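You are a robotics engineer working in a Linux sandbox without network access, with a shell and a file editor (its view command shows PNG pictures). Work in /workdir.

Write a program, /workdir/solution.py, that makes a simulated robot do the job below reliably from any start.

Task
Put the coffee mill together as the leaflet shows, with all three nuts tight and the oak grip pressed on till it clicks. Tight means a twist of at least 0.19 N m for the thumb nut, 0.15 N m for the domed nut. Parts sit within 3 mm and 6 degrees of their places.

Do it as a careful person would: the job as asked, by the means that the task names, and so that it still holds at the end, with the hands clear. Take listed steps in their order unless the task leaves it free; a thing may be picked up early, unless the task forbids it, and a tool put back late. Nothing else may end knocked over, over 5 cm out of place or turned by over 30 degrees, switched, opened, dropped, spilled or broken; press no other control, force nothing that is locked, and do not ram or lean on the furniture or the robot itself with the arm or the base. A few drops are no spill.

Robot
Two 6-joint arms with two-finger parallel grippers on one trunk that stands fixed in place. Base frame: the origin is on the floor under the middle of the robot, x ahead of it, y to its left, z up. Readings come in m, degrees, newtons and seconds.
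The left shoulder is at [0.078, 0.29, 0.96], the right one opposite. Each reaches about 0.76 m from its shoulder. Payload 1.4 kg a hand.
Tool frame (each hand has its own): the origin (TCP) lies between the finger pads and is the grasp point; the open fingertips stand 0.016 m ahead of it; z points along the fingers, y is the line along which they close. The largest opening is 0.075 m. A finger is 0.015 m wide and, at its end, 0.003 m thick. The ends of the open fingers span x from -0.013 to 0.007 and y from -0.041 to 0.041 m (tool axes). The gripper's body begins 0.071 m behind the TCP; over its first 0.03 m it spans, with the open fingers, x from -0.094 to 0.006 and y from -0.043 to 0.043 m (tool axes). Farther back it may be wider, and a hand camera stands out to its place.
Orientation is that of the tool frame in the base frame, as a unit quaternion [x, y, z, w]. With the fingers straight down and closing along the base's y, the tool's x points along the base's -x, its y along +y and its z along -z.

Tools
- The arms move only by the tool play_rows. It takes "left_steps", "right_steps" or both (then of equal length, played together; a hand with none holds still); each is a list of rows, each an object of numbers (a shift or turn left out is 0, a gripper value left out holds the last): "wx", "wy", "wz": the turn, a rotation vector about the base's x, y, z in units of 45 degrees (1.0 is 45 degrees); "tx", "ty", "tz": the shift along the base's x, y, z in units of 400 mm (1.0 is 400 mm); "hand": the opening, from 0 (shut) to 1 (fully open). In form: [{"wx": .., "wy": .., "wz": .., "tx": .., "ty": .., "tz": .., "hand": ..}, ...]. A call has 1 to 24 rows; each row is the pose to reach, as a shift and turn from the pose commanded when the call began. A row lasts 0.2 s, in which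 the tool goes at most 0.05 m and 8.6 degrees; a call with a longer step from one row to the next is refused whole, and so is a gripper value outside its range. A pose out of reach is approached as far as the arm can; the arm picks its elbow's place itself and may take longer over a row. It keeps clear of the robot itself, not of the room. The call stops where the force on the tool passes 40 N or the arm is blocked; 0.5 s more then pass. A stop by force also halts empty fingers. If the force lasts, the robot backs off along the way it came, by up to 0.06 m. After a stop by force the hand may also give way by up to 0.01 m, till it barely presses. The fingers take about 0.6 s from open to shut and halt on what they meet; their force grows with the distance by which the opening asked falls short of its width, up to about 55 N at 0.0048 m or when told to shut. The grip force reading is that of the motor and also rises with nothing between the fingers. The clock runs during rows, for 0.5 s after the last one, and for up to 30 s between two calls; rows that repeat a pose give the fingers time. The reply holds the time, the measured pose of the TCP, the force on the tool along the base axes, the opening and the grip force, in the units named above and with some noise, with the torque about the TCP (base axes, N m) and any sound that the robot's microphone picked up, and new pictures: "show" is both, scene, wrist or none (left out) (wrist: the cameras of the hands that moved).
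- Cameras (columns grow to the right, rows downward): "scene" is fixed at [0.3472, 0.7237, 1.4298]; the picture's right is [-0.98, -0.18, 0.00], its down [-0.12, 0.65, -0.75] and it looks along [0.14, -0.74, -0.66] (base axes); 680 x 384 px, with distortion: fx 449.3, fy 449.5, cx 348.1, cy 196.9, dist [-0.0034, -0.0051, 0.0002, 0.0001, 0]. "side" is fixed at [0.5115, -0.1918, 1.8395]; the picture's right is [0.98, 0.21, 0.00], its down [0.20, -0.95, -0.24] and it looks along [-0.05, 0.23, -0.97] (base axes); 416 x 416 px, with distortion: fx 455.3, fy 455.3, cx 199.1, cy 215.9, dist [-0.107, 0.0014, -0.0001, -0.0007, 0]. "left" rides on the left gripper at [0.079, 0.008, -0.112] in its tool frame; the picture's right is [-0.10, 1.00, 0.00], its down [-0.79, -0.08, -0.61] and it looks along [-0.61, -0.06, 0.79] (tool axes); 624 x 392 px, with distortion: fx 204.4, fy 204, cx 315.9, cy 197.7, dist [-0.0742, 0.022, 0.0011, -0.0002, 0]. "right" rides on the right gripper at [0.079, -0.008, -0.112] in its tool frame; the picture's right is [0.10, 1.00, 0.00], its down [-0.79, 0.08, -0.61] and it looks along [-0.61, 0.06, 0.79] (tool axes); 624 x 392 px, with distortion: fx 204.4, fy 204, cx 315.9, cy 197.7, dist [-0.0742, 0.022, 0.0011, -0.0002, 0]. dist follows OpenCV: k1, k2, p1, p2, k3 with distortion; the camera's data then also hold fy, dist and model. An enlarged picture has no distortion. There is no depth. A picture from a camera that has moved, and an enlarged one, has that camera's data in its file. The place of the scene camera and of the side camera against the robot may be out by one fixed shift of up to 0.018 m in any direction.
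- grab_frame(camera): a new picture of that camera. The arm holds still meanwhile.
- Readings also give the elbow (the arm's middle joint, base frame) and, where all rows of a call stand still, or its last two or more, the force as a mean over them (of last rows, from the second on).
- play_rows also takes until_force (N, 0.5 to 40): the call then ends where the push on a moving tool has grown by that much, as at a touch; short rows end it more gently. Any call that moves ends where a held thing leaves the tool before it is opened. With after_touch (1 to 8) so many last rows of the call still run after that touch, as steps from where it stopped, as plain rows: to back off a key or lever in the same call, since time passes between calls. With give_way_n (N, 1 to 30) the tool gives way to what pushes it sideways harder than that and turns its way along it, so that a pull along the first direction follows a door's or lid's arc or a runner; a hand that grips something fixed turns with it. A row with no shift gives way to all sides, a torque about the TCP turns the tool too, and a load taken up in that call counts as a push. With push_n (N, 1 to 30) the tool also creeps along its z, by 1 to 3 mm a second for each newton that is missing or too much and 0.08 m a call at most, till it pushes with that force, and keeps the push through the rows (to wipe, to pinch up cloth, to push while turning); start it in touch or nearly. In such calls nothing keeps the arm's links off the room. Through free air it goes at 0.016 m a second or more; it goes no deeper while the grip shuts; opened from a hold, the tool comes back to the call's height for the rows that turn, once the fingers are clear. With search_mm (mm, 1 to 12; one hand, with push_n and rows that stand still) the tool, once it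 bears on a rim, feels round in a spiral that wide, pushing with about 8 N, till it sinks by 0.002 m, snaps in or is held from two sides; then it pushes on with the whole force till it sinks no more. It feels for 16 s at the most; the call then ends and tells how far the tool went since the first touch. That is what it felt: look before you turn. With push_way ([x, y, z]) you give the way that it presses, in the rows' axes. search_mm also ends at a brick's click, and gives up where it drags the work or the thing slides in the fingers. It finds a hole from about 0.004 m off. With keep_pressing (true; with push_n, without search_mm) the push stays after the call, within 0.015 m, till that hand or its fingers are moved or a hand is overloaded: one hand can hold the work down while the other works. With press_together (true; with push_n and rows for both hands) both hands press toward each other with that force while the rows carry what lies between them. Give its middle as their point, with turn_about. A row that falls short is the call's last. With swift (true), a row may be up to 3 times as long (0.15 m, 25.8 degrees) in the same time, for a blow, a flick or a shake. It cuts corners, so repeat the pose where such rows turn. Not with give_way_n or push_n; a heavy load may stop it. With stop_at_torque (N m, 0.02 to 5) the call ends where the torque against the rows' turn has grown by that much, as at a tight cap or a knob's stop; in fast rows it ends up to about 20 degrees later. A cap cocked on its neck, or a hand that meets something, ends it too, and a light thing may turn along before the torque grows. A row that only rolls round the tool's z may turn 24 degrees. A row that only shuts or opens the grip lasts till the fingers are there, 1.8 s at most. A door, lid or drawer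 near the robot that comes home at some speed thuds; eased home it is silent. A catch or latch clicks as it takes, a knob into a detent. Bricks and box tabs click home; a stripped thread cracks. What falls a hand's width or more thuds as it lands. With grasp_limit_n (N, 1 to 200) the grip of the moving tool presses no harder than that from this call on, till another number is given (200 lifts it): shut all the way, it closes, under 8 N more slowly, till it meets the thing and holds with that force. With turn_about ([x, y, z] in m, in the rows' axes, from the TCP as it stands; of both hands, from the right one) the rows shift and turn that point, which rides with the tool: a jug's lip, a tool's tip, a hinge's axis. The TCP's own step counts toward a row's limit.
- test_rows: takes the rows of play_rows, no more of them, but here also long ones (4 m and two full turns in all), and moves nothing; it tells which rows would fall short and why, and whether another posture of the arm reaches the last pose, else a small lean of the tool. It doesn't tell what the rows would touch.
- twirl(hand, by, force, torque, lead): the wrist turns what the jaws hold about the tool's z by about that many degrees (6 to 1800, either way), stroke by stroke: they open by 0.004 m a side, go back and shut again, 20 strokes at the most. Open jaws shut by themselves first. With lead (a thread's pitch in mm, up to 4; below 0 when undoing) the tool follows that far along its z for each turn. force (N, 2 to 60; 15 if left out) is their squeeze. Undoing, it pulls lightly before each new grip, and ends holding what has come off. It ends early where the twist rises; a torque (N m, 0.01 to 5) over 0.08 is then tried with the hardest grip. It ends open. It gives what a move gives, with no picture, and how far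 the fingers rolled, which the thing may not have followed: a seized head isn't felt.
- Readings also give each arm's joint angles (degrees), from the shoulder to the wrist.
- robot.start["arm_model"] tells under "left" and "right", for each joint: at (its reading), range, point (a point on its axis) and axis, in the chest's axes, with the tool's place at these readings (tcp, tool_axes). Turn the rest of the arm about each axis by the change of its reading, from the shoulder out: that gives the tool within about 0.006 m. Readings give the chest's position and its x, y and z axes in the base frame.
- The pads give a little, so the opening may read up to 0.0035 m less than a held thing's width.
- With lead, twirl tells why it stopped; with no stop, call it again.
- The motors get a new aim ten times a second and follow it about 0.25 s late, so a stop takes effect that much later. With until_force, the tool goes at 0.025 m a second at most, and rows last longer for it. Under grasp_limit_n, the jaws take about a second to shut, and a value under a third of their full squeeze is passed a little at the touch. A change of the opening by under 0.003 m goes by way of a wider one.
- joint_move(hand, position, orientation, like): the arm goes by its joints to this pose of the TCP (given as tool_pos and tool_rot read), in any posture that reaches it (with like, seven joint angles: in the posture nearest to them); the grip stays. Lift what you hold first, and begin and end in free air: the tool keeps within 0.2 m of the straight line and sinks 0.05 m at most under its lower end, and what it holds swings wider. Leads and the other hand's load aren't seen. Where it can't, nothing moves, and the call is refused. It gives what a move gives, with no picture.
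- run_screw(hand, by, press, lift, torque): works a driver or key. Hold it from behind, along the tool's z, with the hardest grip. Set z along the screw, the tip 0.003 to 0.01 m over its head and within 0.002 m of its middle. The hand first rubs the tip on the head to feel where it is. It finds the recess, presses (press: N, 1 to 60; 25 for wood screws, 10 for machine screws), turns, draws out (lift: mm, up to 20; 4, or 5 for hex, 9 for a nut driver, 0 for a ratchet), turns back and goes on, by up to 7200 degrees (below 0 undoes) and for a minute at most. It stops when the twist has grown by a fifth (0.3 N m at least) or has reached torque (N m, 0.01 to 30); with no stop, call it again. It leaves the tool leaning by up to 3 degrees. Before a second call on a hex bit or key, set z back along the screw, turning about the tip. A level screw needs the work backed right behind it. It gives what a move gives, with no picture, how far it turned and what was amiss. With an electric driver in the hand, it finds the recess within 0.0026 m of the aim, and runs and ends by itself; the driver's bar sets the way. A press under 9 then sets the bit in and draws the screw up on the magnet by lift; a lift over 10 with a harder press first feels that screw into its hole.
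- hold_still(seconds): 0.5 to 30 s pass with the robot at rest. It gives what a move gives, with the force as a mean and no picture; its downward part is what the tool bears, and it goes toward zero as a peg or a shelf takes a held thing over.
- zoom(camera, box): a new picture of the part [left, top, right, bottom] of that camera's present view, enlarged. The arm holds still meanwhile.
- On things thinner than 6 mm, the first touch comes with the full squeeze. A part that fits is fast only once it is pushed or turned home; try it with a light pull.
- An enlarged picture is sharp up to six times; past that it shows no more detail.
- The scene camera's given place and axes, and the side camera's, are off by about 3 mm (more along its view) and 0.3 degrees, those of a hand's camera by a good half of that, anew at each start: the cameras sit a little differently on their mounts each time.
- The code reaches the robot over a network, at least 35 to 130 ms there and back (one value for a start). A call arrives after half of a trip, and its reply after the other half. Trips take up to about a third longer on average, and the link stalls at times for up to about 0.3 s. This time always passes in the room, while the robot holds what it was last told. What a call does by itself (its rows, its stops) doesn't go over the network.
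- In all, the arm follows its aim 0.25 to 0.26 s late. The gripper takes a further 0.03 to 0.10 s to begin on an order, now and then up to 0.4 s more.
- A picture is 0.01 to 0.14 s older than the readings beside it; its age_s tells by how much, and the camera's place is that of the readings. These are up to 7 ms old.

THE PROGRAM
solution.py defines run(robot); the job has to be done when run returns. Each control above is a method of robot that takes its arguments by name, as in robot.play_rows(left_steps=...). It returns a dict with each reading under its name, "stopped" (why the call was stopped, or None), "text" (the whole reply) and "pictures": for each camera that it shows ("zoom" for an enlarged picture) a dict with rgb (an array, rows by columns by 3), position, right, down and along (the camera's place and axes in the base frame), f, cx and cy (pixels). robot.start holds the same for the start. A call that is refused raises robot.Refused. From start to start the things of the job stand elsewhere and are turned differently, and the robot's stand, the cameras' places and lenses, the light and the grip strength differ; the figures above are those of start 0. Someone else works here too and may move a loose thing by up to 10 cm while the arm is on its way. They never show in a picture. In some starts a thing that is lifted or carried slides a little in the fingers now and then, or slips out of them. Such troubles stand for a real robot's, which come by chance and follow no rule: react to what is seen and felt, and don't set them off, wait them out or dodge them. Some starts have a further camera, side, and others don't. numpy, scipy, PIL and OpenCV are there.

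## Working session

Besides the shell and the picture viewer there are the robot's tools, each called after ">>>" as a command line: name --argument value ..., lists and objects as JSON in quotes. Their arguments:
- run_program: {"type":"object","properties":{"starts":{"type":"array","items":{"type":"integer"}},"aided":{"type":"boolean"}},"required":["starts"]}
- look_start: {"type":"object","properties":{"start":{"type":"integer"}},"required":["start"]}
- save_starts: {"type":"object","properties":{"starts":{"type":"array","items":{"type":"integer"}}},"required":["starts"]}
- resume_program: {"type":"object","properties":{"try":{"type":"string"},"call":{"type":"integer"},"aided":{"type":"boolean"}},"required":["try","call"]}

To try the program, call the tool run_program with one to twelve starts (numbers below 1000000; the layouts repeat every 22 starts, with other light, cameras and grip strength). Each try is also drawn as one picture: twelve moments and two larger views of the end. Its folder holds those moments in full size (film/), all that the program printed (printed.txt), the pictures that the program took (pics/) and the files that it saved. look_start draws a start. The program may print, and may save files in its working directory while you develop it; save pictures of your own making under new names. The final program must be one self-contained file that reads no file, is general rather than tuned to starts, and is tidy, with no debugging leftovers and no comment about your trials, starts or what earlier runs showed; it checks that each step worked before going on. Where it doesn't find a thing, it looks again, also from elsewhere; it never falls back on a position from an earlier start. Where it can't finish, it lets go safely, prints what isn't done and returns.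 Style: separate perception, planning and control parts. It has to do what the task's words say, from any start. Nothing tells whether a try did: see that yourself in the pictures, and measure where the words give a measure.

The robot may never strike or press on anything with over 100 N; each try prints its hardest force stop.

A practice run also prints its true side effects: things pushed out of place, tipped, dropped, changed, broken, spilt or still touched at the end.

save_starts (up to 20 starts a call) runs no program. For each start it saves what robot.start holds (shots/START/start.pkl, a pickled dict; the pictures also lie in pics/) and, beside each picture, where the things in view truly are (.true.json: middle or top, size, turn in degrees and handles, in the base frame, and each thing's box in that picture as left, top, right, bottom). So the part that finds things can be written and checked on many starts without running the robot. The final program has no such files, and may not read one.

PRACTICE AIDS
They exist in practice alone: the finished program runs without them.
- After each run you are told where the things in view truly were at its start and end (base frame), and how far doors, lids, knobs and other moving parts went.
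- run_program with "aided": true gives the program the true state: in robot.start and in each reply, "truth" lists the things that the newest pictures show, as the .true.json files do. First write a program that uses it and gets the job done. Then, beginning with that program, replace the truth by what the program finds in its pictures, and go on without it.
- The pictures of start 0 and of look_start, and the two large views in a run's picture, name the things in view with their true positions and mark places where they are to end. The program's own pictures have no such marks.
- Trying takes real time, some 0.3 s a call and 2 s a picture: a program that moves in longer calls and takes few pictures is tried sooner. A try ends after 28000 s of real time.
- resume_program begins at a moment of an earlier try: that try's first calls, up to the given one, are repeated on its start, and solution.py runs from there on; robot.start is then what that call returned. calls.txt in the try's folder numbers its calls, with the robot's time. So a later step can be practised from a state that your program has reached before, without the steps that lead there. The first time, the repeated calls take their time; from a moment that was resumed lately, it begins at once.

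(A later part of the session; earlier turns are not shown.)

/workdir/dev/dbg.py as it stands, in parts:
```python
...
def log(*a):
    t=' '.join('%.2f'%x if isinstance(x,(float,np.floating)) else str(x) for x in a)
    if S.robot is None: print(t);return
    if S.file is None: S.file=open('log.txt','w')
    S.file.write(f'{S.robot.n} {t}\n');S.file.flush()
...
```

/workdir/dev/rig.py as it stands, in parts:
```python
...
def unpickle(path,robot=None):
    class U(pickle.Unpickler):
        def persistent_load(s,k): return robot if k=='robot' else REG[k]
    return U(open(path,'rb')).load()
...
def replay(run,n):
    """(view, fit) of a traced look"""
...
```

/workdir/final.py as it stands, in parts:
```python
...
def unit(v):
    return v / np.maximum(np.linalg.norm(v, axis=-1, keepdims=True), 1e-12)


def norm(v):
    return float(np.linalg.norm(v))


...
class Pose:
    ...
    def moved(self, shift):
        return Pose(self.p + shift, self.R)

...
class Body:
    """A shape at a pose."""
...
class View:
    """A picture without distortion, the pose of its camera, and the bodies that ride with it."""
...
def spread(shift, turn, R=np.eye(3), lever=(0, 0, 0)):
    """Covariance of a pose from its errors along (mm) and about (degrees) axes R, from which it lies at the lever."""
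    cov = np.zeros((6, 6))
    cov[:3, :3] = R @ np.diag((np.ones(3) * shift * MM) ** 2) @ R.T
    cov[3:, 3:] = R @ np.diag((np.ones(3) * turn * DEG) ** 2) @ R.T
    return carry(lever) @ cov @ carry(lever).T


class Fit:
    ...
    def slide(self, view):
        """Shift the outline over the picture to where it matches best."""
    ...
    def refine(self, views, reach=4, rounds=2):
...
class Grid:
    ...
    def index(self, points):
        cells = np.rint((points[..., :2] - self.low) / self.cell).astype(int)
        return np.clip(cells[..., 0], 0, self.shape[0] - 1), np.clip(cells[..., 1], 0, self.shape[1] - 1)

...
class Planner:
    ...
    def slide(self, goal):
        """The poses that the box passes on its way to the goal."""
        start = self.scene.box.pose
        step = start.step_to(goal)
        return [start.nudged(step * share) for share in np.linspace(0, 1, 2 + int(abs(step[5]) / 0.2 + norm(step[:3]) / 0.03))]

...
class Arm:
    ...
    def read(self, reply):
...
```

View /workdir/dev/v.png

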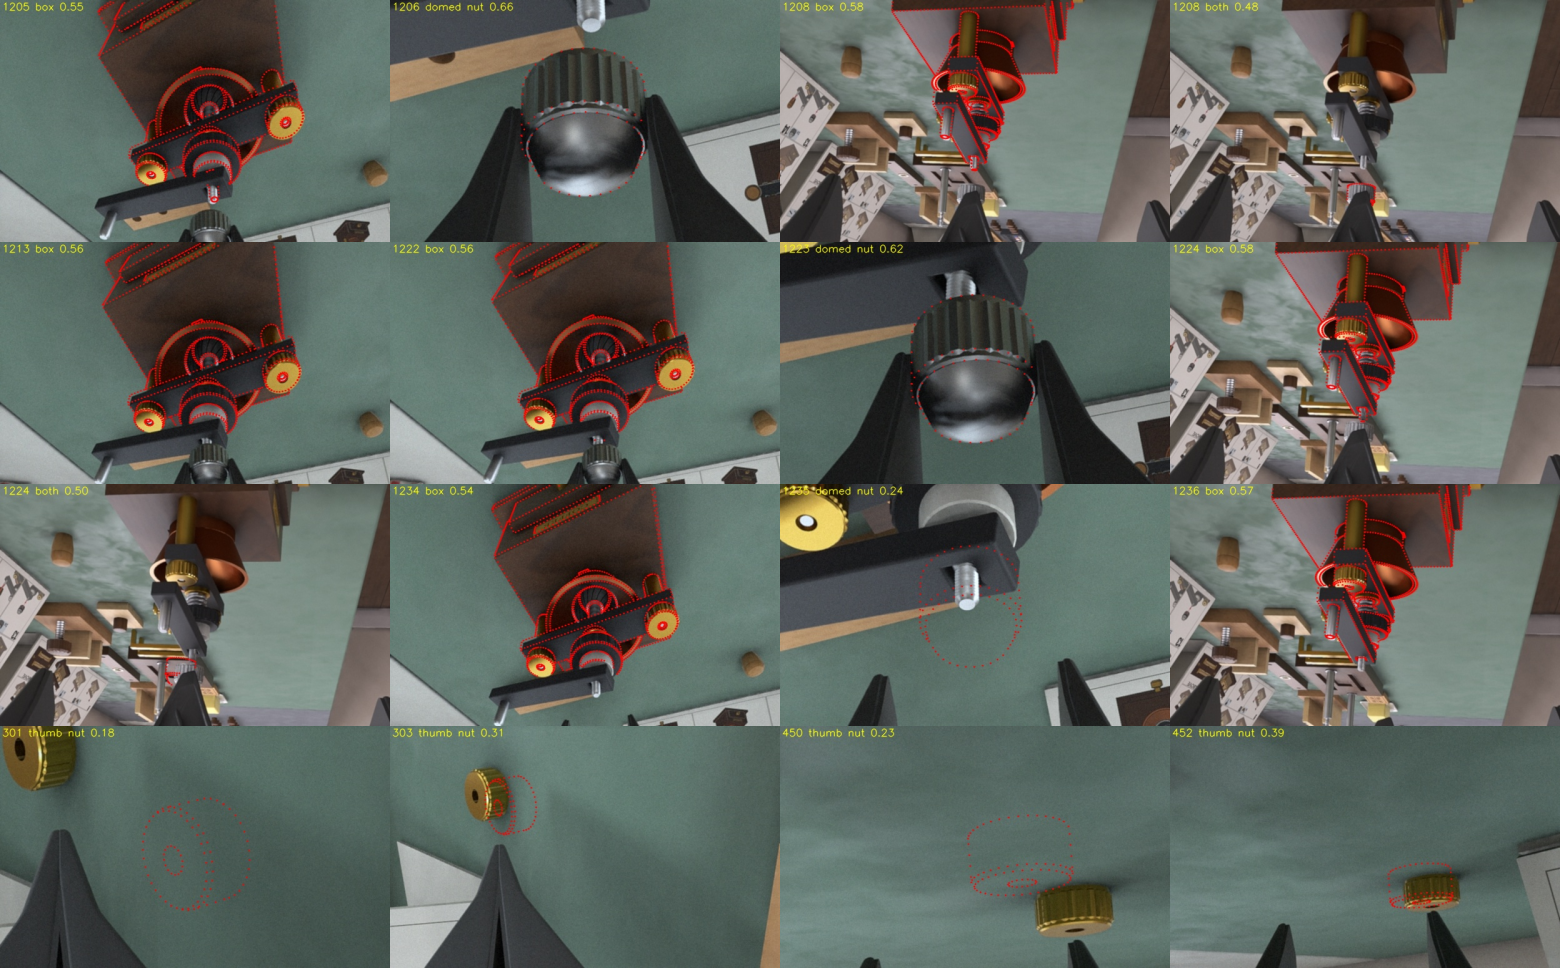

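```bash
cd /workdir; cat > dev/q2.py <<'E'
import re,glob,sys,numpy as np
from collections import defaultdict
S=defaultdict(list)
for f in sorted(glob.glob('/workdir/runs/04[1]_*/log.txt')+glob.glob('/workdir/runs/038_*/log.txt')):
    kind=None;near=None;both=None;att=0
    for l in open(f):
        m=re.match(r'(\d+) MOVE (.*?) [\d.]+ (left|right)',l)
        if m: kind=m[2];att=0;both=None
        m=re.match(r'(\d+) see (.*?) q([\d.]+) n(\d+) d \[(.*?)\]',l)
        if m:
            d=np.array(m[5].split(),float)
            if m[2]==kind: near=(float(m[3]),int(m[4]))
            if m[2]=='both': both=(float(m[3]),int(m[4]),d,near)
        m=re.match(r'(\d+) gate (-?[\d.]+)',l)
        if m:
            if both: S[kind].append((f.split('/')[-2][9:],m[1],att,float(m[2]),both))
            att+=1;both=None
for k in sys.argv[1:]:
    print(k)
    for r,n,att,g,(q,c,d,near) in S[k]:
        qs=(q*c-near[0]*near[1])/max(c-near[1],1)
        print(f' {r}:{n} a{att} gate {g:5.1f} near {near[0]:.2f}/{near[1]} side {qs:.2f}/{c-near[1]} shift {np.linalg.norm(d[:3])*-np.sign(d[2]):.1f}',end=' |' if S[k].index((r,n,att,g,(q,c,d,near)) if 0 else S[k][0]) else '\n')
print({k:(len(v),round(float(np.median([np.linalg.norm(x[4][2][:3]) for x in v])),1),round(float(np.percentile([np.linalg.norm(x[4][2][:3]) for x in v],90)),1)) for k,v in S.items()})
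E
python dev/q2.py "domed nut" "thumb nut"; sed -n '/^class Fit/,$p' src/d_vision.py
```

```text
domed nut
thumb nut
class Fit:
    """The pose of a group of bodies, drawn from a first guess towards the edges in pictures.

    The quality is the share of the expected edges that were met."""

    def __init__(self, bodies, cov, others=()):
        self.guess = self.pose = bodies[0].pose
        self.members = [(body.shape, self.pose.inv() @ body.pose) for body in bodies]
        self.prior, self.cov, self.others = cov, cov, others
        self.quality = self.shown = 0.0

    @property
    def bodies(self):
        return [Body(shape, self.pose @ pose) for shape, pose in self.members]

    def slide(self, view):
        """Shift the outline over the picture to where it matches best."""
        outline = Outline(self.bodies, view, self.others)
        if outline.weight.sum() < 3:
            return self
        flow = view.flow(outline.points.mean(0)[None])[0]
        cov = flow @ self.prior[:3, :3] @ flow.T
        reach = int(3 * np.sqrt(np.linalg.eigvalsh(cov)[-1])) + 2
        low = np.floor(outline.pixels.min(0)).astype(int)
        size = np.ceil(outline.pixels.max(0)).astype(int) - low + 1
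        field = cv2.copyMakeBorder(view.field, reach, reach + 2, reach, reach + 2, cv2.BORDER_CONSTANT)
        field = field[low[1]:low[1] + size[1] + 1 + 2 * reach, low[0]:low[0] + size[0] + 1 + 2 * reach]
        score = cv2.matchTemplate(field, splat(outline.pixels - low, outline.template(), size), cv2.TM_CCORR)
        shifts = np.dstack(np.meshgrid(*[np.arange(-reach, reach + 1)] * 2))
        score = score - 0.008 * np.einsum("yxi,ij,yxj->yx", shifts, np.linalg.inv(cov + np.eye(2)), shifts)
        best = shifts[np.unravel_index(score.argmax(), score.shape)]
        self.pose = self.pose.moved(self.prior[:3, :3] @ flow.T @ np.linalg.solve(cov, best))
        return self

    def refine(self, views, reach=4, rounds=2):
        stiffness = np.linalg.inv(self.prior)
        for slack in np.geomspace(reach / 2, 0.9, rounds):
            outlines = [(Outline(self.bodies, view, self.others), view) for view in views]
            outlines = [(o, view) for o, view in outlines if o.weight.sum() > 2]
            if not outlines:
                self.quality = self.shown = 0.0
                return self
            J = np.concatenate([o.jacobian(self.pose.p) for o, _ in outlines])
            weight = np.concatenate([o.weight for o, _ in outlines])
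            place, strength = (np.concatenate(x) for x in zip(*[o.peaks(view, reach) for o, view in outlines]))
            trust = weight / weight.sum() * min(weight.sum(), 40) / 0.3 ** 2
            gone, step, rows = self.guess.step_to(self.pose), np.zeros(6), np.arange(len(J))
            for width in np.geomspace(slack, max(slack / 2, 0.7), 5):
                pull = strength / (1 + ((place - (J @ step)[:, None]) / width) ** 2) ** 2
                chosen = pull.argmax(1)
                w = trust * pull[rows, chosen]
                H = J.T * w @ J + stiffness
                step = np.linalg.solve(H, J.T @ (w * place[rows, chosen]) - stiffness @ gone)
            met = (strength * np.exp(-0.5 * (place - (J @ step)[:, None]) ** 2)).max(1)
            self.pose, self.cov = self.pose.nudged(step), np.linalg.inv(H)
            self.quality, self.shown = float(met @ weight / weight.sum()), float(weight.sum())
        return self

    @property
    def merit(self):
        gone = self.guess.step_to(self.pose)
        return self.quality - 0.004 * gone @ np.linalg.solve(self.prior, gone)

    def starts(self, scale):
        """Turns away from the guess that the prior allows and that would lead to other edges."""
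        radius = self.bodies[0].shape.radius
        sizes, axes = np.linalg.eigh(self.prior[3:, 3:])
        steps = [np.zeros(6)]
        for size, axis in zip(np.sqrt(sizes), axes.T):
            count = min(int(size * radius * scale / 1.5), 4)
            steps += [self.prior[:, 3:] @ axis / size * 2 * k / max(count, 1.3) for k in range(-count, count + 1) if k]
        return steps

    def locate(self, view):
        """Search a coarse copy of the picture, then refine in ever finer ones. Returns the best fit."""
        first = self.bodies[0]
        k = int(np.clip(first.shape.radius * view.scale(first.centre) / 35, 1, 4))
        levels = [view.shrunk(level) for level in sorted({k, max(k // 2, 1), 1}, reverse=True)]
        fits = []
        for step in self.starts(levels[0].scale(first.centre)):
            fit = copy(self)
            fit.pose = self.pose.nudged(step)
            fit.slide(levels[0])
            for level in levels:
                fit.refine([level])
            fits.append(fit)
        return max(fits, key=lambda fit: fit.merit)
numpy/_core/fromnumeric.py:3860: RuntimeWarning: Mean of empty slice.
  return _methods._mean(a, axis=axis, dtype=dtype,
numpy/_core/_methods.py:144: RuntimeWarning: invalid value encountered in scalar divide
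  ret = ret.dtype.type(ret / rcount)
Traceback (most recent call last):
  File "/workdir/dev/q2.py", line 23, in <module>
    print({k:(len(v),round(float(np.median([np.linalg.norm(x[4][2][:3]) for x in v])),1),round(float(np.percentile([np.linalg.norm(x[4][2][:3]) for x in v],90)),1)) for k,v in S.items()})
                                                                                                     ~~~~~~~~~~~~~^^^^^^^^^^^^^^^^^^^^^^^^^^^^^^^^^^^^^^^^^^^^^
IndexError: index -1 is out of bounds for axis 0 with size 0
```

```bash
cd /workdir; cat > dev/q2.py <<'E'
import re,glob,sys,numpy as np
from collections import defaultdict
S=defaultdict(list)
for f in sorted(sum((glob.glob(f'/workdir/runs/{p}_*/log.txt') for p in sys.argv[1].split(',')),[])):
    kind=None;near=None;both=None;att=0
    for l in open(f):
        l=re.sub(' +',' ',l.strip())
        m=re.match(r'(\d+) MOVE (.*?) [\d.]+ (left|right)',l)
        if m: kind=m[2];att=0;both=None
        m=re.match(r'(\d+) see (.*?) q([\d.]+) n(\d+) d \[(.*?)\]',l)
        if m:
            d=np.array(m[5].split(),float)
            if m[2]==kind: near=(float(m[3]),int(m[4]))
            if m[2]=='both': both=(float(m[3]),int(m[4]),d,near)
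        m=re.match(r'(\d+) gate (-?[\d.]+)',l)
        if m:
            if both: S[kind].append((f.split('/')[-2][9:],m[1],att,float(m[2]),both))
            att+=1;both=None
for k in sys.argv[2:]:
    print(k)
    for i,(r,n,att,g,(q,c,d,near)) in enumerate(S[k]):
        qs=(q*c-near[0]*near[1])/max(c-near[1],1)
        print(f' {r}:{n} a{att} gate {g:5.1f} near {near[0]:.2f} side {qs:.2f}/{c-near[1]} shift {np.linalg.norm(d[:3]):.1f} dz {d[2]}',end=' |' if i%2==0 else '\n')
    print()
print({k:(len(v),sum(x[2]>0 for x in v),round(float(np.median([np.linalg.norm(x[4][2][:3]) for x in v])),1),round(float(np.percentile([np.linalg.norm(x[4][2][:3]) for x in v],90)),1)) for k,v in S.items() if v})
E
python dev/q2.py 041,038,037,036 "domed nut" "thumb nut"
```

```text
domed nut
 29:856 a0 gate  -4.7 near 0.75 side 0.12/17 shift 1.2 dz 0.9 | 45:846 a0 gate  -5.0 near 0.67 side 0.33/20 shift 2.0 dz 1.6
 46:905 a0 gate  -5.3 near 0.74 side -0.07/26 shift 2.2 dz 1.0 | 47:888 a0 gate  -1.0 near 0.73 side 0.32/31 shift 1.4 dz 0.8
 47:896 a1 gate  -0.6 near 0.78 side 0.09/28 shift 1.5 dz 0.9 | 47:912 a2 gate  -6.6 near 0.79 side 0.10/26 shift 1.2 dz -0.2
 47:939 a0 gate  -1.0 near 0.76 side 0.11/29 shift 1.5 dz 0.2 | 47:945 a1 gate  -1.1 near 0.77 side 0.03/26 shift 1.2 dz 0.3
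 47:952 a2 gate  -5.3 near 0.74 side 0.19/27 shift 1.2 dz 0.3 | 50:980 a0 gate  -6.1 near 0.66 side 0.44/26 shift 1.1 dz -0.1
 59:814 a0 gate  -5.6 near 0.73 side 0.21/32 shift 1.3 dz -0.0 | 64:833 a0 gate  -1.2 near 0.69 side 0.78/34 shift 0.1 dz 0.1
 64:843 a1 gate  -4.9 near 0.66 side 0.78/35 shift 0.2 dz 0.2 | 154:860 a0 gate  -4.9 near 0.74 side 0.28/28 shift 0.7 dz -0.1
 158:1219 a0 gate  -1.3 near 0.68 side 0.04/33 shift 3.2 dz 0.5 | 158:1230 a1 gate  -4.1 near 0.65 side 0.24/35 shift 4.9 dz -2.7
 159:1076 a0 gate  -1.3 near 0.63 side -0.07/41 shift 7.7 dz -4.9 | 159:1088 a1 gate  -6.1 near 0.68 side -0.50/22 shift 3.2 dz 0.4
 161:947 a0 gate  -5.3 near 0.80 side 0.26/26 shift 0.9 dz 0.5 | 162:881 a0 gate  -5.5 near 0.62 side 0.47/38 shift 2.2 dz 0.3
 163:937 a0 gate  -6.1 near 0.65 side 0.86/31 shift 0.5 dz 0.3 | 164:847 a0 gate  -5.7 near 0.70 side -0.17/18 shift 2.0 dz 0.3
 165:834 a0 gate  -5.0 near 0.67 side 0.81/33 shift 0.8 dz 0.4 | 168:1055 a0 gate  -5.7 near 0.75 side 0.24/31 shift 1.2 dz 0.4
 170:925 a0 gate  -5.5 near 0.67 side 0.21/32 shift 1.8 dz 0.2 | 171:890 a0 gate  -5.5 near 0.71 side 0.28/37 shift 0.9 dz 0.2
 173:799 a0 gate  -1.3 near 0.67 side 0.12/29 shift 1.3 dz 0.7 | 173:812 a1 gate  -1.4 near 0.67 side 0.20/25 shift 1.4 dz 0.4
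 173:822 a2 gate  -5.5 near 0.70 side 0.14/24 shift 1.2 dz 0.2 |
thumb nut
 26:400 a0 gate  -2.4 near 0.86 side -2.42/7 shift 0.4 dz -0.4 | 26:407 a1 gate  -2.2 near 0.83 side 0.83/7 shift 0.1 dz -0.0
 26:420 a2 gate  -2.2 near 0.79 side 0.84/7 shift 0.2 dz -0.0 | 26:430 a3 gate  -1.9 near 0.70 side 0.70/8 shift 2.9 dz -0.3
 26:444 a4 gate  -2.2 near 0.81 side -0.63/7 shift 0.5 dz -0.4 | 26:453 a5 gate  -5.7 near 0.84 side -0.51/8 shift 0.4 dz -0.4
 26:694 a0 gate  -4.9 near 0.74 side 0.84/34 shift 0.6 dz 0.5 | 29:360 a0 gate  -5.3 near 0.82 side -0.14/16 shift 0.7 dz -0.5
 29:491 a0 gate  -5.2 near 0.84 side 0.78/15 shift 0.5 dz -0.3 | 45:396 a0 gate  -0.2 near 0.85 side -0.32/6 shift 0.4 dz -0.2
 45:405 a1 gate  -4.8 near 0.83 side 1.08/3 shift 0.0 dz -0.0 | 45:523 a0 gate  -2.3 near 0.83 side 0.69/9 shift 0.4 dz -0.0
 45:535 a1 gate  -2.7 near 0.84 side 0.54/6 shift 0.4 dz 0.1 | 45:549 a2 gate  -3.6 near 0.77 side 0.61/6 shift 0.1 dz 0.0
 46:459 a0 gate  -5.8 near 0.78 side 0.89/55 shift 0.7 dz -0.4 | 46:629 a0 gate  -5.3 near 0.85 side 0.72/12 shift 0.6 dz 0.3
 47:436 a0 gate  -5.2 near 0.81 side -0.38/32 shift 1.2 dz -0.0 | 47:629 a0 gate  -4.8 near 0.85 side 0.85/7 shift 0.2 dz 0.1
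 50:494 a0 gate  -5.3 near 0.78 side 0.69/36 shift 0.5 dz -0.4 | 50:705 a0 gate  -5.7 near 0.77 side -0.81/22 shift 0.7 dz -0.5
 59:393 a0 gate  -5.0 near 0.85 side 0.75/20 shift 0.4 dz -0.2 | 59:518 a0 gate  -5.5 near 0.72 side 0.86/59 shift 0.7 dz 0.7
 64:451 a0 gate  -5.1 near 0.85 side -5.08/7 shift 1.2 dz -0.5 | 64:575 a0 gate  -5.7 near 0.82 side -0.54/20 shift 0.6 dz -0.4
 154:384 a0 gate  -5.5 near 0.84 side -0.70/15 shift 0.4 dz -0.0 | 154:545 a0 gate  -6.1 near 0.86 side 0.71/23 shift 0.1 dz 0.0
 158:499 a0 gate  -4.9 near 0.85 side -2.46/10 shift 3.4 dz -2.8 | 158:787 a0 gate  -5.3 near 0.86 side -0.89/21 shift 2.4 dz -0.7
 159:610 a0 gate  -6.1 near 0.83 side 0.68/11 shift 0.3 dz -0.2 | 159:739 a0 gate  -5.2 near 0.82 side -0.60/23 shift 0.4 dz -0.3
 161:506 a0 gate  -5.7 near 0.86 side 0.20/23 shift 1.1 dz -0.9 | 161:645 a0 gate  -5.5 near 0.84 side -1.81/17 shift 1.8 dz -1.5
 162:431 a0 gate  -4.7 near 0.82 side 0.82/36 shift 0.5 dz -0.4 | 162:589 a0 gate  -5.5 near 0.84 side 0.84/18 shift 0.3 dz -0.2
 163:495 a0 gate  -5.1 near 0.75 side 0.29/7 shift 0.7 dz -0.5 | 163:625 a0 gate  -0.7 near 0.75 side 0.85/52 shift 0.8 dz 0.8
 163:633 a1 gate  -2.9 near 0.79 side 0.72/56 shift 1.0 dz 1.0 | 163:642 a2 gate  -5.4 near 0.75 side 0.77/52 shift 0.8 dz 0.8
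 164:389 a0 gate  -5.1 near 0.74 side 0.79/17 shift 0.1 dz 0.1 | 164:524 a0 gate  -5.7 near 0.85 side 0.69/35 shift 1.0 dz -0.2
 165:411 a0 gate  -5.1 near 0.83 side 0.83/12 shift 0.2 dz -0.1 | 165:534 a0 gate  -5.4 near 0.77 side 0.90/49 shift 0.1 dz -0.1
 168:603 a0 gate  -5.6 near 0.86 side -1.07/21 shift 0.7 dz -0.4 | 168:729 a0 gate  -4.9 near 0.86 side 0.82/25 shift 1.0 dz -0.4
 170:435 a0 gate  -5.4 near 0.78 side 0.31/47 shift 0.7 dz -0.4 | 170:645 a0 gate  -5.5 near 0.88 side 0.80/19 shift 0.4 dz -0.2
 171:463 a0 gate  -5.2 near 0.60 side 0.87/60 shift 0.4 dz -0.3 | 171:639 a0 gate  -1.1 near 0.84 side 0.48/44 shift 0.4 dz -0.2
 171:653 a1 gate  -5.3 near 0.81 side 0.78/42 shift 0.3 dz -0.2 | 173:375 a0 gate  -5.2 near 0.80 side -1.28/24 shift 2.4 dz -1.2
 173:505 a0 gate  -4.8 near 0.83 side 0.54/23 shift 0.4 dz -0.2 |
{'ring burr': (50, 23, 0.2, 0.5), 'spindle': (34, 10, 1.3, 2.3), 'spacer': (46, 1, 0.4, 1.2), 'hopper': (22, 1, 0.6, 1.2), 'bridge': (37, 16, 0.4, 1.0), 'thumb nut': (51, 11, 0.5, 1.2), 'spring': (19, 0, 3.3, 7.1), 'grind wheel': (20, 1, 0.4, 0.9), 'collar': (24, 5, 0.8, 1.4), 'crank': (27, 8, 2.3, 3.8), 'domed nut': (29, 9, 1.3, 3.2), 'oak grip': (24, 4, 1.1, 3.3)}
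```

```bash
cd /workdir; cat dev/dbg.py | head -60; cat > dev/q3.py <<'E'
from rig import *
import glob,re
def files(run):
    return sorted(glob.glob(f'/workdir/runs/{run}/t/*.pkl'),key=os.path.getmtime)
def load(f):
    png,f_,c,pose,riders,fit=unpickle(f);return View(cv2.imdecode(png,1),f_,c,pose,riders),fit
def new(near,fit,side):
    shape=fit.members[0][0]
    ray = unit(fit.pose(shape.centre) - near.pose.p)
    doubt = spread(0.5, 1.5) + block_diag(np.outer(ray, ray) * (3 * MM) ** 2, np.zeros((3, 3)))
    fits=[Fit([Body(shape, fit.pose)], doubt, fit.others) for _ in range(2)]
    fits[1].pose=fit.pose.moved(ray*(ray@(fits[1].slide(side).pose.p-fit.pose.p)))
    for f in fits: f.refine([near,side],3,3)
    return fits,ray
kind=[k for k in KINDS if k.name==sys.argv[1]][0]
for run in sys.argv[2:]:
    L=[re.sub(' +',' ',l.strip()) for l in open(f'/workdir/runs/{run}/log.txt')]
    cur=None;nn=None
    for l in L:
        m=re.match(r'(\d+) see (.*?) q',l)
        if m and m[2]==kind.name: nn=int(m[1])
        elif m and m[2] not in('box','both'): nn=None
        if m and m[2]=='both' and nn:
            try:
                near,fit=[x for x in replay(run,nn) if x[1].members[0][0] is kind.shape][0];side,both=replay(run,int(m[1]))[-1]
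            except Exception as e: continue
            if both.members[0][0] is not kind.shape: continue
            fits,ray=new(near,fit,side);o=both.pose.p-fit.pose.p
            def d(f):
                s=f.pose(kind.shape.centre)-fit.pose(kind.shape.centre);return f'q{f.quality:.2f} m{f.merit:.2f} ray {s@ray/MM:5.1f} across {norm(s-ray*(s@ray))/MM:.1f}'
            print(run[9:],m[1],f'near {fit.quality:.2f} | old',d(both),'| A',d(fits[0]),'| B',d(fits[1]))
        if re.match(r'\d+ gate',l) and nn: print('     ',l[:40])
E
dev/py q3.py "domed nut" 041_start158 041_start159 041_start173 041_start164 041_start170 041_start162 041_start165
```

```text
"""debug hooks, injected as builtins (their call lines are stripped from the final program)"""
import os;os.environ['OPENBLAS_NUM_THREADS']='1'
import builtins,pickle,time,sys,numpy as np,cv2
np.set_printoptions(precision=2,suppress=True,linewidth=170)
class S: robot=None;file=None;n=0;pics=True
def log(*a):
    t=' '.join('%.2f'%x if isinstance(x,(float,np.floating)) else str(x) for x in a)
    if S.robot is None: print(t);return
    if S.file is None: S.file=open('log.txt','w')
    S.file.write(f'{S.robot.n} {t}\n');S.file.flush()
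def trace(view,fit,text):
    from draw import draw
    from a_base import MM,DEG
    d=fit.guess.step_to(fit.pose)/np.repeat([MM,DEG],3)
    log(f'  see {text} q{fit.quality:.2f} n{fit.shown:.0f} d',np.round(d,1))
    if S.robot is not None and S.pics:
        os.makedirs('t',exist_ok=True);S.n+=1
        import rig
        with open(f't/{S.robot.n:04d}_{S.n%10}.pkl','wb') as f: rig.P(f).dump((cv2.imencode('.png',view.rgb)[1],view.f,view.centre,view.pose,view.riders,fit))
        cv2.imwrite(f't/{S.robot.n:04d}_{S.n%10}.jpg',draw(view,[fit.bodies],1,others=fit.others,text=f'{S.robot.n} {text} {fit.quality:.2f}')[...,::-1])
def status(arm,text=''):
    from a_base import MM,DEG
    r=arm.reply;x=[l for l in r['text'].split('\n') if 'sound' in l.lower() or 'heard' in l.lower()]
    log(f'  {text}: t{r["t"]:.0f} short',np.round(arm.tool.step_to(arm.wanted)/np.repeat([MM,DEG],3),1),'F',np.round(arm.force),'open %.1f'%(arm.opening/MM),r['stopped'] or '',x or '')
builtins.log=log;builtins.trace=trace;builtins.status=status;builtins.checkpoint=lambda *a:None
158 1208 near 0.66 | old q0.48 m0.46 ray  -3.4 across 0.9 | A q0.60 m0.60 ray  -0.2 across 0.0 | B q0.58 m0.58 ray  -1.6 across 0.1
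158 1210 near 0.68 | old q0.47 m0.43 ray  -2.8 across 1.5 | A q0.63 m0.63 ray  -0.2 across 0.0 | B q0.54 m0.53 ray  -1.7 across 0.1
      1219 gate -1.3 at [-0. -0.16]: t1779 sho
158 1224 near 0.62 | old q0.50 m0.49 ray   5.2 across 0.5 | A q0.55 m0.55 ray   0.5 across 0.0 | B q0.48 m0.46 ray   5.1 across 0.2
158 1226 near 0.65 | old q0.51 m0.49 ray   5.1 across 0.5 | A q0.55 m0.55 ray   0.2 across 0.0 | B q0.47 m0.46 ray   4.5 across 0.1
      1230 gate -4.1 at [0.61 0.43]: t1789 sho
159 1066 near 0.63 | old q0.37 m0.34 ray   7.7 across 0.3 | A q0.57 m0.57 ray  -0.1 across 0.0 | B q0.38 m0.34 ray   9.3 across 0.2
      1076 gate -1.3 at [ 0.35 -0.49]: t1562 s
159 1081 near 0.68 | old q0.52 m0.51 ray  -0.9 across 0.5 | A q0.68 m0.68 ray  -0.5 across 0.0 | B q0.69 m0.69 ray  -0.5 across 0.0
159 1083 near 0.68 | old q0.40 m0.35 ray  -2.5 across 1.8 | A q0.69 m0.69 ray  -0.5 across 0.0 | B q0.55 m0.54 ray  -2.7 across 0.2
      1088 gate -6.1 at [-0.49 -0.97]: t1573 s
159 1094 near 0.70 | old q0.62 m0.61 ray  -1.2 across 0.6 | A q0.69 m0.68 ray  -0.8 across 0.1 | B q0.69 m0.69 ray  -0.9 across 0.1
173 791 near 0.65 | old q0.49 m0.49 ray  -1.3 across 0.6 | A q0.68 m0.68 ray  -0.3 across 0.0 | B q0.68 m0.68 ray  -0.3 across 0.0
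173 793 near 0.67 | old q0.50 m0.50 ray  -1.4 across 0.6 | A q0.66 m0.66 ray  -0.3 across 0.0 | B q0.67 m0.66 ray  -0.3 across 0.0
      799 gate -1.3 at [-1.03 1.9 ]: t1144 sho
173 804 near 0.65 | old q0.53 m0.51 ray  -1.0 across 0.5 | A q0.69 m0.68 ray  -0.4 across 0.0 | B q0.68 m0.68 ray  -0.4 across 0.0
173 806 near 0.67 | old q0.54 m0.52 ray  -0.9 across 0.5 | A q0.67 m0.67 ray  -0.3 across 0.0 | B q0.67 m0.67 ray  -0.4 across 0.0
      812 gate -1.4 at [-1.57 1.88]: t1156 sho
173 817 near 0.67 | old q0.54 m0.53 ray  -0.9 across 0.6 | A q0.69 m0.69 ray  -0.1 across 0.0 | B q0.69 m0.69 ray  -0.1 across 0.0
173 819 near 0.70 | old q0.55 m0.54 ray  -0.9 across 0.5 | A q0.70 m0.70 ray  -0.1 across 0.0 | B q0.70 m0.70 ray  -0.1 across 0.0
      822 gate -5.5 at [ 0.46 -1.65]: t1164 sh
173 828 near 0.65 | old q0.57 m0.57 ray  -0.6 across 0.7 | A q0.70 m0.70 ray  -0.6 across 0.0 | B q0.70 m0.70 ray  -0.6 across 0.1
164 839 near 0.69 | old q0.47 m0.46 ray  -1.8 across 0.6 | A q0.68 m0.68 ray  -0.3 across 0.1 | B q0.67 m0.67 ray  -0.6 across 0.1
164 841 near 0.70 | old q0.49 m0.48 ray  -1.9 across 1.0 | A q0.69 m0.69 ray  -0.4 across 0.0 | B q0.69 m0.69 ray  -0.5 across 0.0
      847 gate -5.7 at [-1.33 0.47]: t1234 sho
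164 853 near 0.78 | old q0.66 m0.65 ray  -1.4 across 0.8 | A q0.76 m0.76 ray   0.3 across 0.1 | B q0.73 m0.73 ray  -1.5 across 0.1
170 919 near 0.65 | old q0.52 m0.51 ray  -1.3 across 0.9 | A q0.68 m0.68 ray  -0.1 across 0.0 | B q0.69 m0.69 ray  -0.1 across 0.0
170 921 near 0.67 | old q0.52 m0.50 ray  -1.4 across 0.9 | A q0.69 m0.69 ray  -0.1 across 0.0 | B q0.69 m0.69 ray  -0.1 across 0.0
      925 gate -5.5 at [-0.1 -1.73]: t1348 sho
170 931 near 0.72 | old q0.68 m0.67 ray  -0.8 across 0.3 | A q0.76 m0.76 ray  -0.8 across 0.1 | B q0.75 m0.75 ray  -0.8 across 0.1
162 874 near 0.64 | old q0.52 m0.50 ray  -1.7 across 0.9 | A q0.66 m0.66 ray  -0.6 across 0.1 | B q0.66 m0.65 ray  -0.6 across 0.1
162 876 near 0.62 | old q0.56 m0.56 ray  -2.2 across 0.6 | A q0.65 m0.65 ray  -0.7 across 0.1 | B q0.62 m0.60 ray  -2.6 across 0.2
      881 gate -5.5 at [-0.91 0.8 ]: t1313 sho
162 887 near 0.65 | old q0.60 m0.60 ray   0.3 across 0.7 | A q0.71 m0.71 ray   0.2 across 0.0 | B q0.71 m0.71 ray   0.2 across 0.0
165 829 near 0.67 | old q0.72 m0.72 ray  -0.7 across 0.1 | A q0.74 m0.74 ray  -0.6 across 0.0 | B q0.73 m0.73 ray  -0.7 across 0.0
      834 gate -5.0 at [ 0.24 -0.27]: t1215 sh
165 840 near 0.63 | old q0.59 m0.59 ray  -1.2 across 0.6 | A q0.69 m0.69 ray   0.1 across 0.0 | B q0.70 m0.70 ray  -1.1 across 0.1
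```

```bash
cd /workdir; cat > dev/q4.py <<'E'
from rig import *
import glob,re
from collections import defaultdict
exec(open('/workdir/dev/q3.py').read().split("kind=[k")[0].split("import glob,re")[1])
R=defaultdict(list);names={k.name:k for k in KINDS}
for run in sys.argv[1:]:
    L=[re.sub(' +',' ',l.strip()) for l in open(f'/workdir/runs/{run}/log.txt')];nn=None
    for l in L:
        m=re.match(r'(\d+) see (.*?) q',l)
        if m and m[2] in names and m[2]!='box': nn=int(m[1]);kind=names[m[2]]
        if m and m[2]=='both' and nn:
            try:
                near,fit=[x for x in replay(run,nn) if x[1].members[0][0] is kind.shape][0];side,both=replay(run,int(m[1]))[-1]
            except Exception as e: continue
            if both.members[0][0] is not kind.shape: continue
            fits,ray=new(near,fit,side);b=max(fits,key=lambda f:f.merit)
            c=lambda f:f.pose(kind.shape.centre)
            s=c(b)-c(both)
            R[kind.name].append((fit.quality,both.quality,b.quality,b is fits[1] and b.merit>fits[0].merit+.02,abs((c(b)-c(fit))@ray)/MM,abs(s@ray)/MM,norm(s-ray*(s@ray))/MM,both.merit>b.merit+.02))
for k,v in R.items():
    v=np.array(v,float);print(k,len(v),'mean',v.mean(0),'p90',np.percentile(v[:,4:7],90,axis=0))
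E
dev/py q4.py 041_start158 041_start159 041_start173 041_start164 041_start170 041_start162 041_start165 041_start168
```

```text
ring burr 38 mean [0.86 0.77 0.81 0.03 0.14 0.05 0.09 0.  ] p90 [0.25 0.17 0.27]
spindle 18 mean [0.77 0.77 0.78 0.61 1.56 0.09 0.11 0.06] p90 [2.6  0.24 0.25]
spacer 38 mean [0.77 0.72 0.77 0.08 0.46 0.57 0.17 0.  ] p90 [0.82 0.31 0.74]
hopper 18 mean [0.86 0.75 0.81 0.   0.3  0.23 0.24 0.  ] p90 [0.56 0.88 0.81]
bridge 24 mean [0.85 0.84 0.85 0.   0.32 0.24 0.21 0.  ] p90 [0.56 0.15 0.22]
thumb nut 35 mean [0.82 0.71 0.81 0.09 0.38 0.29 0.41 0.  ] p90 [0.74 0.92 1.53]
spring 17 mean [0.7  0.65 0.69 0.35 1.12 1.61 0.32 0.  ] p90 [2.81 4.7  0.7 ]
grind wheel 22 mean [0.7  0.61 0.7  0.05 0.41 0.45 0.33 0.  ] p90 [0.76 1.23 0.76]
collar 21 mean [0.82 0.74 0.81 0.29 0.77 0.11 0.2  0.  ] p90 [1.42 0.42 0.73]
crank 29 mean [0.73 0.67 0.68 0.28 0.92 0.88 0.37 0.14] p90 [2.37 2.43 0.77]
domed nut 28 mean [0.68 0.54 0.68 0.   0.4  1.49 0.7  0.  ] p90 [0.69 3.7  1.  ]
oak grip 23 mean [0.69 0.56 0.7  0.13 1.   1.13 0.51 0.  ] p90 [2.2  1.94 1.48]
```

```bash
cd /workdir; sed -n '/def strokes/,/def raking/p' src/g_plan.py; for r in 041_start158 038_start62 037_start26 036_start26; do [ -d runs/$r ] && { echo == $r; grep -A12 "SHIFT thumb nut.*rake" runs/$r/log.txt | grep "SHIFT\|pressed\|raked\|see thumb\|TROUB" | sed 's/  */ /g; s/t[0-9]* short//; s/open.*//' | cut -c1-100; }; done; grep -l "SHIFT thumb nut.*rake" runs/*/log.txt
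```

```text
    def strokes(self, thing, relief):
        """The free shifts of a thing over the table, each with whether it can be grasped there."""
        skin, strokes = thing.pose(thing.shape.skin[::2]), []
        space = cv2.distanceTransform((relief.heights < skin[:, 2].min() + MM).astype(np.uint8), cv2.DIST_L2, 5) * FLOOR.cell
        for way, length in product(np.arange(0, 360, 15) * DEG, (0.03, 0.055, 0.08)):
            shift = length * heading(way)
            if min(space[FLOOR.index(skin + share * shift)].min() for share in (0.3, 0.6, 1)) > 0.003:
                strokes.append((shift, any(self.taking(arm, thing, grasp, thing.pose.moved(shift), relief).cost < 4
                                           for grasp in thing.kind.grasps for arm in self.arms)))
        return strokes

    def handiest(self, thing, strokes, inward):
        """The few best of the strokes with their costs. They must make a thing graspable, or bring a far one inward."""
        options = []
        for shift, graspable in strokes:
            askew = np.arccos(np.clip(unit(shift) @ unit(inward), -1, 1))
            if graspable or askew < 48 * DEG and norm(inward) > 0.55:
                off = 1 - self.scene.top[FLOOR.index(thing.pose(thing.shape.skin) + shift)].mean()
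                options.append((2.5 - 20 * max(shift @ unit(inward), 0) + min(2 * askew ** 2, 1.5) + 3 * off - 0.7 * graspable, shift))
        return sorted(options, key=lambda option: option[0])[:10]

    @staticmethod
    def bearings(thing, hold, shift):
        """Where a fingertip may bear on a thing to shift it, with the costs: behind its edge or, if it is light, on its top."""
        along, across, up = ((thing.pose(thing.shape.skin) - hold) @ rot_z(np.arctan2(-shift[1], -shift[0]))).T
        edge = along[(np.abs(across) < 0.007) & (up > -0.005)].max(initial=0)
        return [(hold - (edge + 0.007) * unit(shift), 0)] + [(hold, 1)] * (thing.kind not in HOLDS)

    def raking(self, thing, relief):
== 041_start158
226 SHIFT thumb nut 5.76 left rake [0.76 0.06 0.74] [0.68 0.08 0.74] lean 58.00 tilt 0.00
228 see thumb nut q0.71 n69 d [-3.6 -0.6 0.9 -0.4 0.3 0. ]
230 see thumb nut q0.70 n71 d [ 0. -0. -0.1 -0.1 0. 0. ]
234 pressed:  [ -3.6 2.1 -11.9 0.5 1.5 -0.1] F [-2. 0. 1.] 
235 raked:  [-2.6 0.4 -3. 0.4 0.4 -0.2] F [ 1. -0. -0.] 
237 see thumb nut q0.18 n47 d [ 4.1 6.7 1.6 -0.1 0.2 -0.3]
239 see thumb nut q0.20 n47 d [ 5.4 6.3 1.3 -0.1 -0. 0.7]
240 TROUBLE the thumb nut is not where it was 
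258 SHIFT thumb nut 6.80 left rake [0.76 0.06 0.74] [0.69 0.08 0.74] lean 58.00 tilt 0.00
261 see thumb nut q0.74 n72 d [-6.8 1. 0.4 -0.1 0.3 -0. ]
263 see thumb nut q0.70 n24 d [-0.1 1.3 1.8 -0.7 0.1 0.1]
267 pressed:  [ -2.8 3. -11.2 0.3 0.9 0.4] F [-3. 0. 1.] 
268 raked:  [-1.8 2. -2.2 0.1 -0.2 0.3] F [-0. -1. -0.] 
270 see thumb nut q0.17 n73 d [-0.2 0.2 0.4 0.1 0.1 -0.4]
272 see thumb nut q0.32 n68 d [ 45.8 -18. 2.8 -0.2 -0.1 1.4]
291 SHIFT thumb nut 7.73 left rake [0.76 0.06 0.74] [0.68 0.08 0.74] lean 58.00 tilt 0.00
294 see thumb nut q0.74 n73 d [-6.6 2.3 0.2 -0.3 0.1 0. ]
296 see thumb nut q0.67 n29 d [-0.6 1.1 2.6 -0.6 -0. 0. ]
298 pressed:  [ -2.3 1.9 -11.3 0.4 1.3 0.4] F [1. 0. 1.] 
299 raked:  [-1.6 2. -3.3 0.2 0.5 0.1] F [ 0. 0. -0.] 
301 see thumb nut q0.18 n72 d [ 0.3 0.2 -0.8 -0.1 0. -0.1]
303 see thumb nut q0.31 n68 d [ 42.4 -16.9 3.1 -0. 0.3 -1.4]
646 SHIFT thumb nut 6.09 left rake [0.76 0.06 0.74] [0.68 0.08 0.74] lean 62.00 tilt 0.00
648 see thumb nut q0.73 n66 d [-6.8 -0.4 -0.2 -0.1 0.1 0. ]
650 see thumb nut q0.71 n63 d [-0.8 -0.2 0.3 -0.2 -0. 0. ]
653 pressed:  [ -5.3 1.2 -11.9 0.7 1.2 -0. ] F [-2. 1. 1.] 
654 raked:  [-7. -3.3 -6.2 0.8 0.5 -0.7] F [ 1. 0. -0.] 
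656 see thumb nut q0.18 n64 d [ 0.9 0.1 2.3 -0. 0. -0. ]
658 see thumb nut q0.36 n62 d [20.9 28.1 2.8 0.3 0.4 -1.4]
689 SHIFT thumb nut 6.17 left rake [0.75 0.06 0.75] [0.68 0.1 0.75] lean 58.00 tilt 180.00
692 see thumb nut q0.51 n49 d [-3.5 3. -1.8 -0.3 0.2 0. ]
694 see thumb nut q0.50 n48 d [-2.3 0.8 1.4 -0.2 -1.6 0.1]
696 see thumb nut q0.55 n48 d [-2.4 0.9 1.4 -0.5 -1.3 1.5]
700 pressed:  [ -4.1 -1.5 -14.2 0.3 1.2 -0.2] F [-1. -0. 1.] 
701 raked:  [-3.2 -0.9 -4.2 0.1 0.8 -0.3] F [ 1. -0. 0.] 
703 see thumb nut q0.19 n48 d [ 3.9 3.7 4.1 -0. 0.1 -0.2]
723 SHIFT thumb nut 4.39 left rake [0.73 0.08 0.74] [0.65 0.1 0.74] lean 54.00 tilt 0.00
726 see thumb nut q0.74 n69 d [-7.7 1.4 0.4 -0.4 0.4 0. ]
728 see thumb nut q0.72 n58 d [ 0.1 -1.3 2. -0. -0.4 0. ]
730 pressed:  [ -3.6 0.9 -11.8 0.2 1.3 0.2] F [-1. 0. 1.] 
731 raked:  [-0.5 -3.1 -2.6 0.1 0.3 -0.1] F [ 1. -0. -0.] 
733 see thumb nut q0.18 n68 d [-4.4 -3.6 -0.2 -0. -0. 0. ]
735 see thumb nut q0.25 n66 d [ 35.3 -14.7 1.4 0.2 0. 0.3]
754 SHIFT thumb nut 3.53 left rake [0.72 0.07 0.74] [0.65 0.11 0.74] lean 54.00 tilt 0.00
757 see thumb nut q0.72 n76 d [-4.6 2.9 0.5 -0.2 0.1 0. ]
759 see thumb nut q0.69 n49 d [-0.7 0.4 0.8 0. 0.2 -0. ]
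763 pressed:  [-1.6 1.8 -8.7 0.3 1. 0.1] F [-3. 1. 2.] 
764 raked:  [ -7.8 1.2 -12.8 1.2 2.3 -0.1] F [ 1. -1. -0.] 
766 see thumb nut q0.76 n74 d [ 1.9 -2.6 1. -0. -0.2 0.1]
== 038_start62
== 036_start26
84 SHIFT thumb nut 7.91 left rake [0.76 0.06 0.74] [0.76 0.08 0.74] lean 62.00 tilt 0.00
86 see thumb nut q0.84 n64 d [-1.6 0.1 0.2 -0.1 0.1 -0. ]
88 see thumb nut q0.78 n61 d [ 0.7 3.3 -0.1 -0. 0.1 -0. ]
92 pressed:  [-2.2 -1.9 -6.7 0.1 0.6 -0.3] F [-3. 1. 2.] 
93 raked:  [-1.1 10.3 -8.2 1. 1. 1.2] F [ 1. -2. -0.] 
95 see thumb nut q0.80 n63 d [ -2.5 -13. 1.1 0.1 -0.1 -0. ]
95 SHIFT thumb nut 8.24 left rake [0.76 0.06 0.74] [0.75 0.14 0.74] lean 58.00 tilt 0.00
97 see thumb nut q0.79 n71 d [-0.4 -1.8 0.9 -0.3 0.2 -0. ]
99 see thumb nut q0.80 n70 d [-0.3 0. -0.5 0. 0.1 -0. ]
101 pressed:  [-2.9 0.2 -6.7 0.2 0.7 -0.2] F [-3. 0. 0.] 
102 raked:  [-0.6 11.1 -9.4 1.7 1.2 1.8] F [ 1. -1. -0.] 
104 see thumb nut q0.21 n64 d [-4.3 8.7 5. 0. -0.1 0. ]
104 TROUBLE the thumb nut is not where it was 
120 SHIFT thumb nut 7.42 left rake [0.76 0.09 0.74] [0.71 0.14 0.74] lean 54.00 tilt 0.00
122 see thumb nut q0.80 n72 d [-2.2 -1.1 0.1 0.1 -0. -0. ]
124 see thumb nut q0.74 n53 d [-0.7 0.5 2.3 0.1 0.1 0. ]
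128 pressed:  [-2. 0.4 -5.6 0.2 0.9 -0. ] F [-1. 1. 1.] 
129 raked:  [-5.4 3.1 -6.1 0.5 1.9 0.3] F [ 2. -1. -1.] 
131 see thumb nut q0.85 n69 d [ 2.9 -4.2 -0.1 -0. -0.3 -0.3]
runs/036_start26/log.txt
runs/037_start62/log.txt
runs/041_start158/log.txt
```

```bash
cd /workdir; sed -n '/^class Scene/,$p' src/f_detect.py; cat dev/ed.py
```

```text
class Scene:
    """What is known of the table: its things, and which of them have their seats in the mill so far."""

    def __init__(self, things, top, strange):
        self.things, self.top, self.strange = [], top, strange
        self.seated, self.forgotten = {}, []
        self.adopt(things)
        self.box = self.first(BOX)

    @property
    def mill(self):
        return [self.box, *self.seated.values()]

    def first(self, kind):
        return next(thing for thing in self.things if thing.kind is kind)

    def loose(self, kind=None):
        mill = self.mill
        return [thing for thing in self.things if thing not in mill and kind in (None, thing.kind)]

    def without(self, *things):
        return [thing for thing in self.things if thing not in things]

    def forget(self, thing):
        self.things = self.without(thing)
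        self.seated = {seat: part for seat, part in self.seated.items() if part is not thing}
        self.forgotten.append(thing)

    def doubts(self, thing):
        """How often such a thing was looked for in vain at its place. That counts less if it was thought to lie otherwise."""
        return sum(1 if other.lies_like(thing) else 0.5 for other in self.forgotten
                   if other.kind is thing.kind and norm(other.centre - thing.centre) < 0.008)

    def vacancies(self, kind):
        """The poses in which a part of this kind would rest in the next empty seat."""
        seat = next((seat for seat in SEATS if seat not in self.seated), SEATS[-1])
        turns = range(4 if kind is CRANK else 1) if seat.kind is kind else ()
        return [self.box.pose @ upright([*seat.pose.p[:2], seat.rest], k * np.pi / 2) for k in turns]

    def missing(self):
        """A kind for each part whose place is not known."""
        return [kind for kind in KINDS for _ in range(kind.count - sum(thing.kind is kind for thing in self.things))]

    def adopt(self, found):
        """Take in things that were found; of too many of a kind, the least sure ones go."""
        for thing in found:
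            for other in (thing, *thing.rivals):
                other.pose = self.resting(other)
        ranked = sorted(self.things + found, key=lambda thing: -thing.merit)
        self.things = [thing for kind in KINDS for thing in [other for other in ranked if other.kind is kind][:kind.count]]

    @staticmethod
    def on_table(thing):
        """The pose of a thing at rest on the table; the spindle stands only in its rack."""
        return thing.kind.settled(thing.pose, TABLE + RACK_HOLES[0].p[2] * (thing.kind is SPINDLE and thing.pose.tilt < 20 * DEG))

    def resting(self, thing):
        """The pose of a thing at rest: on the table, on what it was seen to stand on, or leaning as it was seen."""
        skin = thing.pose(thing.shape.skin)
        lowest = skin[:, 2].min()
        if thing.kind is SPINDLE and thing.pose.tilt < 20 * DEG and lowest < TABLE + 0.02:
            return self.on_table(thing)
        if thing.kind.unrest(thing.pose) > np.clip(3 * MM / thing.shape.radius, 3 * DEG, 8 * DEG):
            return thing.pose.moved(max(TABLE - lowest, 0) * UP)
        ground = np.median(raise_heights(np.full(FLOOR.shape, TABLE, np.float32), self.things)[FLOOR.index(skin)])
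        return thing.kind.settled(thing.pose, next((level for level in (ground, TABLE) if abs(lowest - level) < 7 * MM), max(lowest, TABLE)))

    def move_mill(self, pose):
        change = pose @ self.box.pose.inv()
        for thing in self.mill:
            thing.pose = pose if thing is self.box else change @ thing.pose
def sub(f,a,b,n=1):
    f=f if f[0]=='/' else '/workdir/'+f;s=open(f).read();assert s.count(a)>=1,(f,a);open(f,'w').write(s.replace(a,b) if n==0 else s.replace(a,b,n))
def cut(f,a,b,new):
    f=f if f[0]=='/' else '/workdir/'+f;s=open(f).read();i=s.index(a);j=s.index(b,i+1) if b else len(s);open(f,'w').write(s[:i]+new+s[j:])
```

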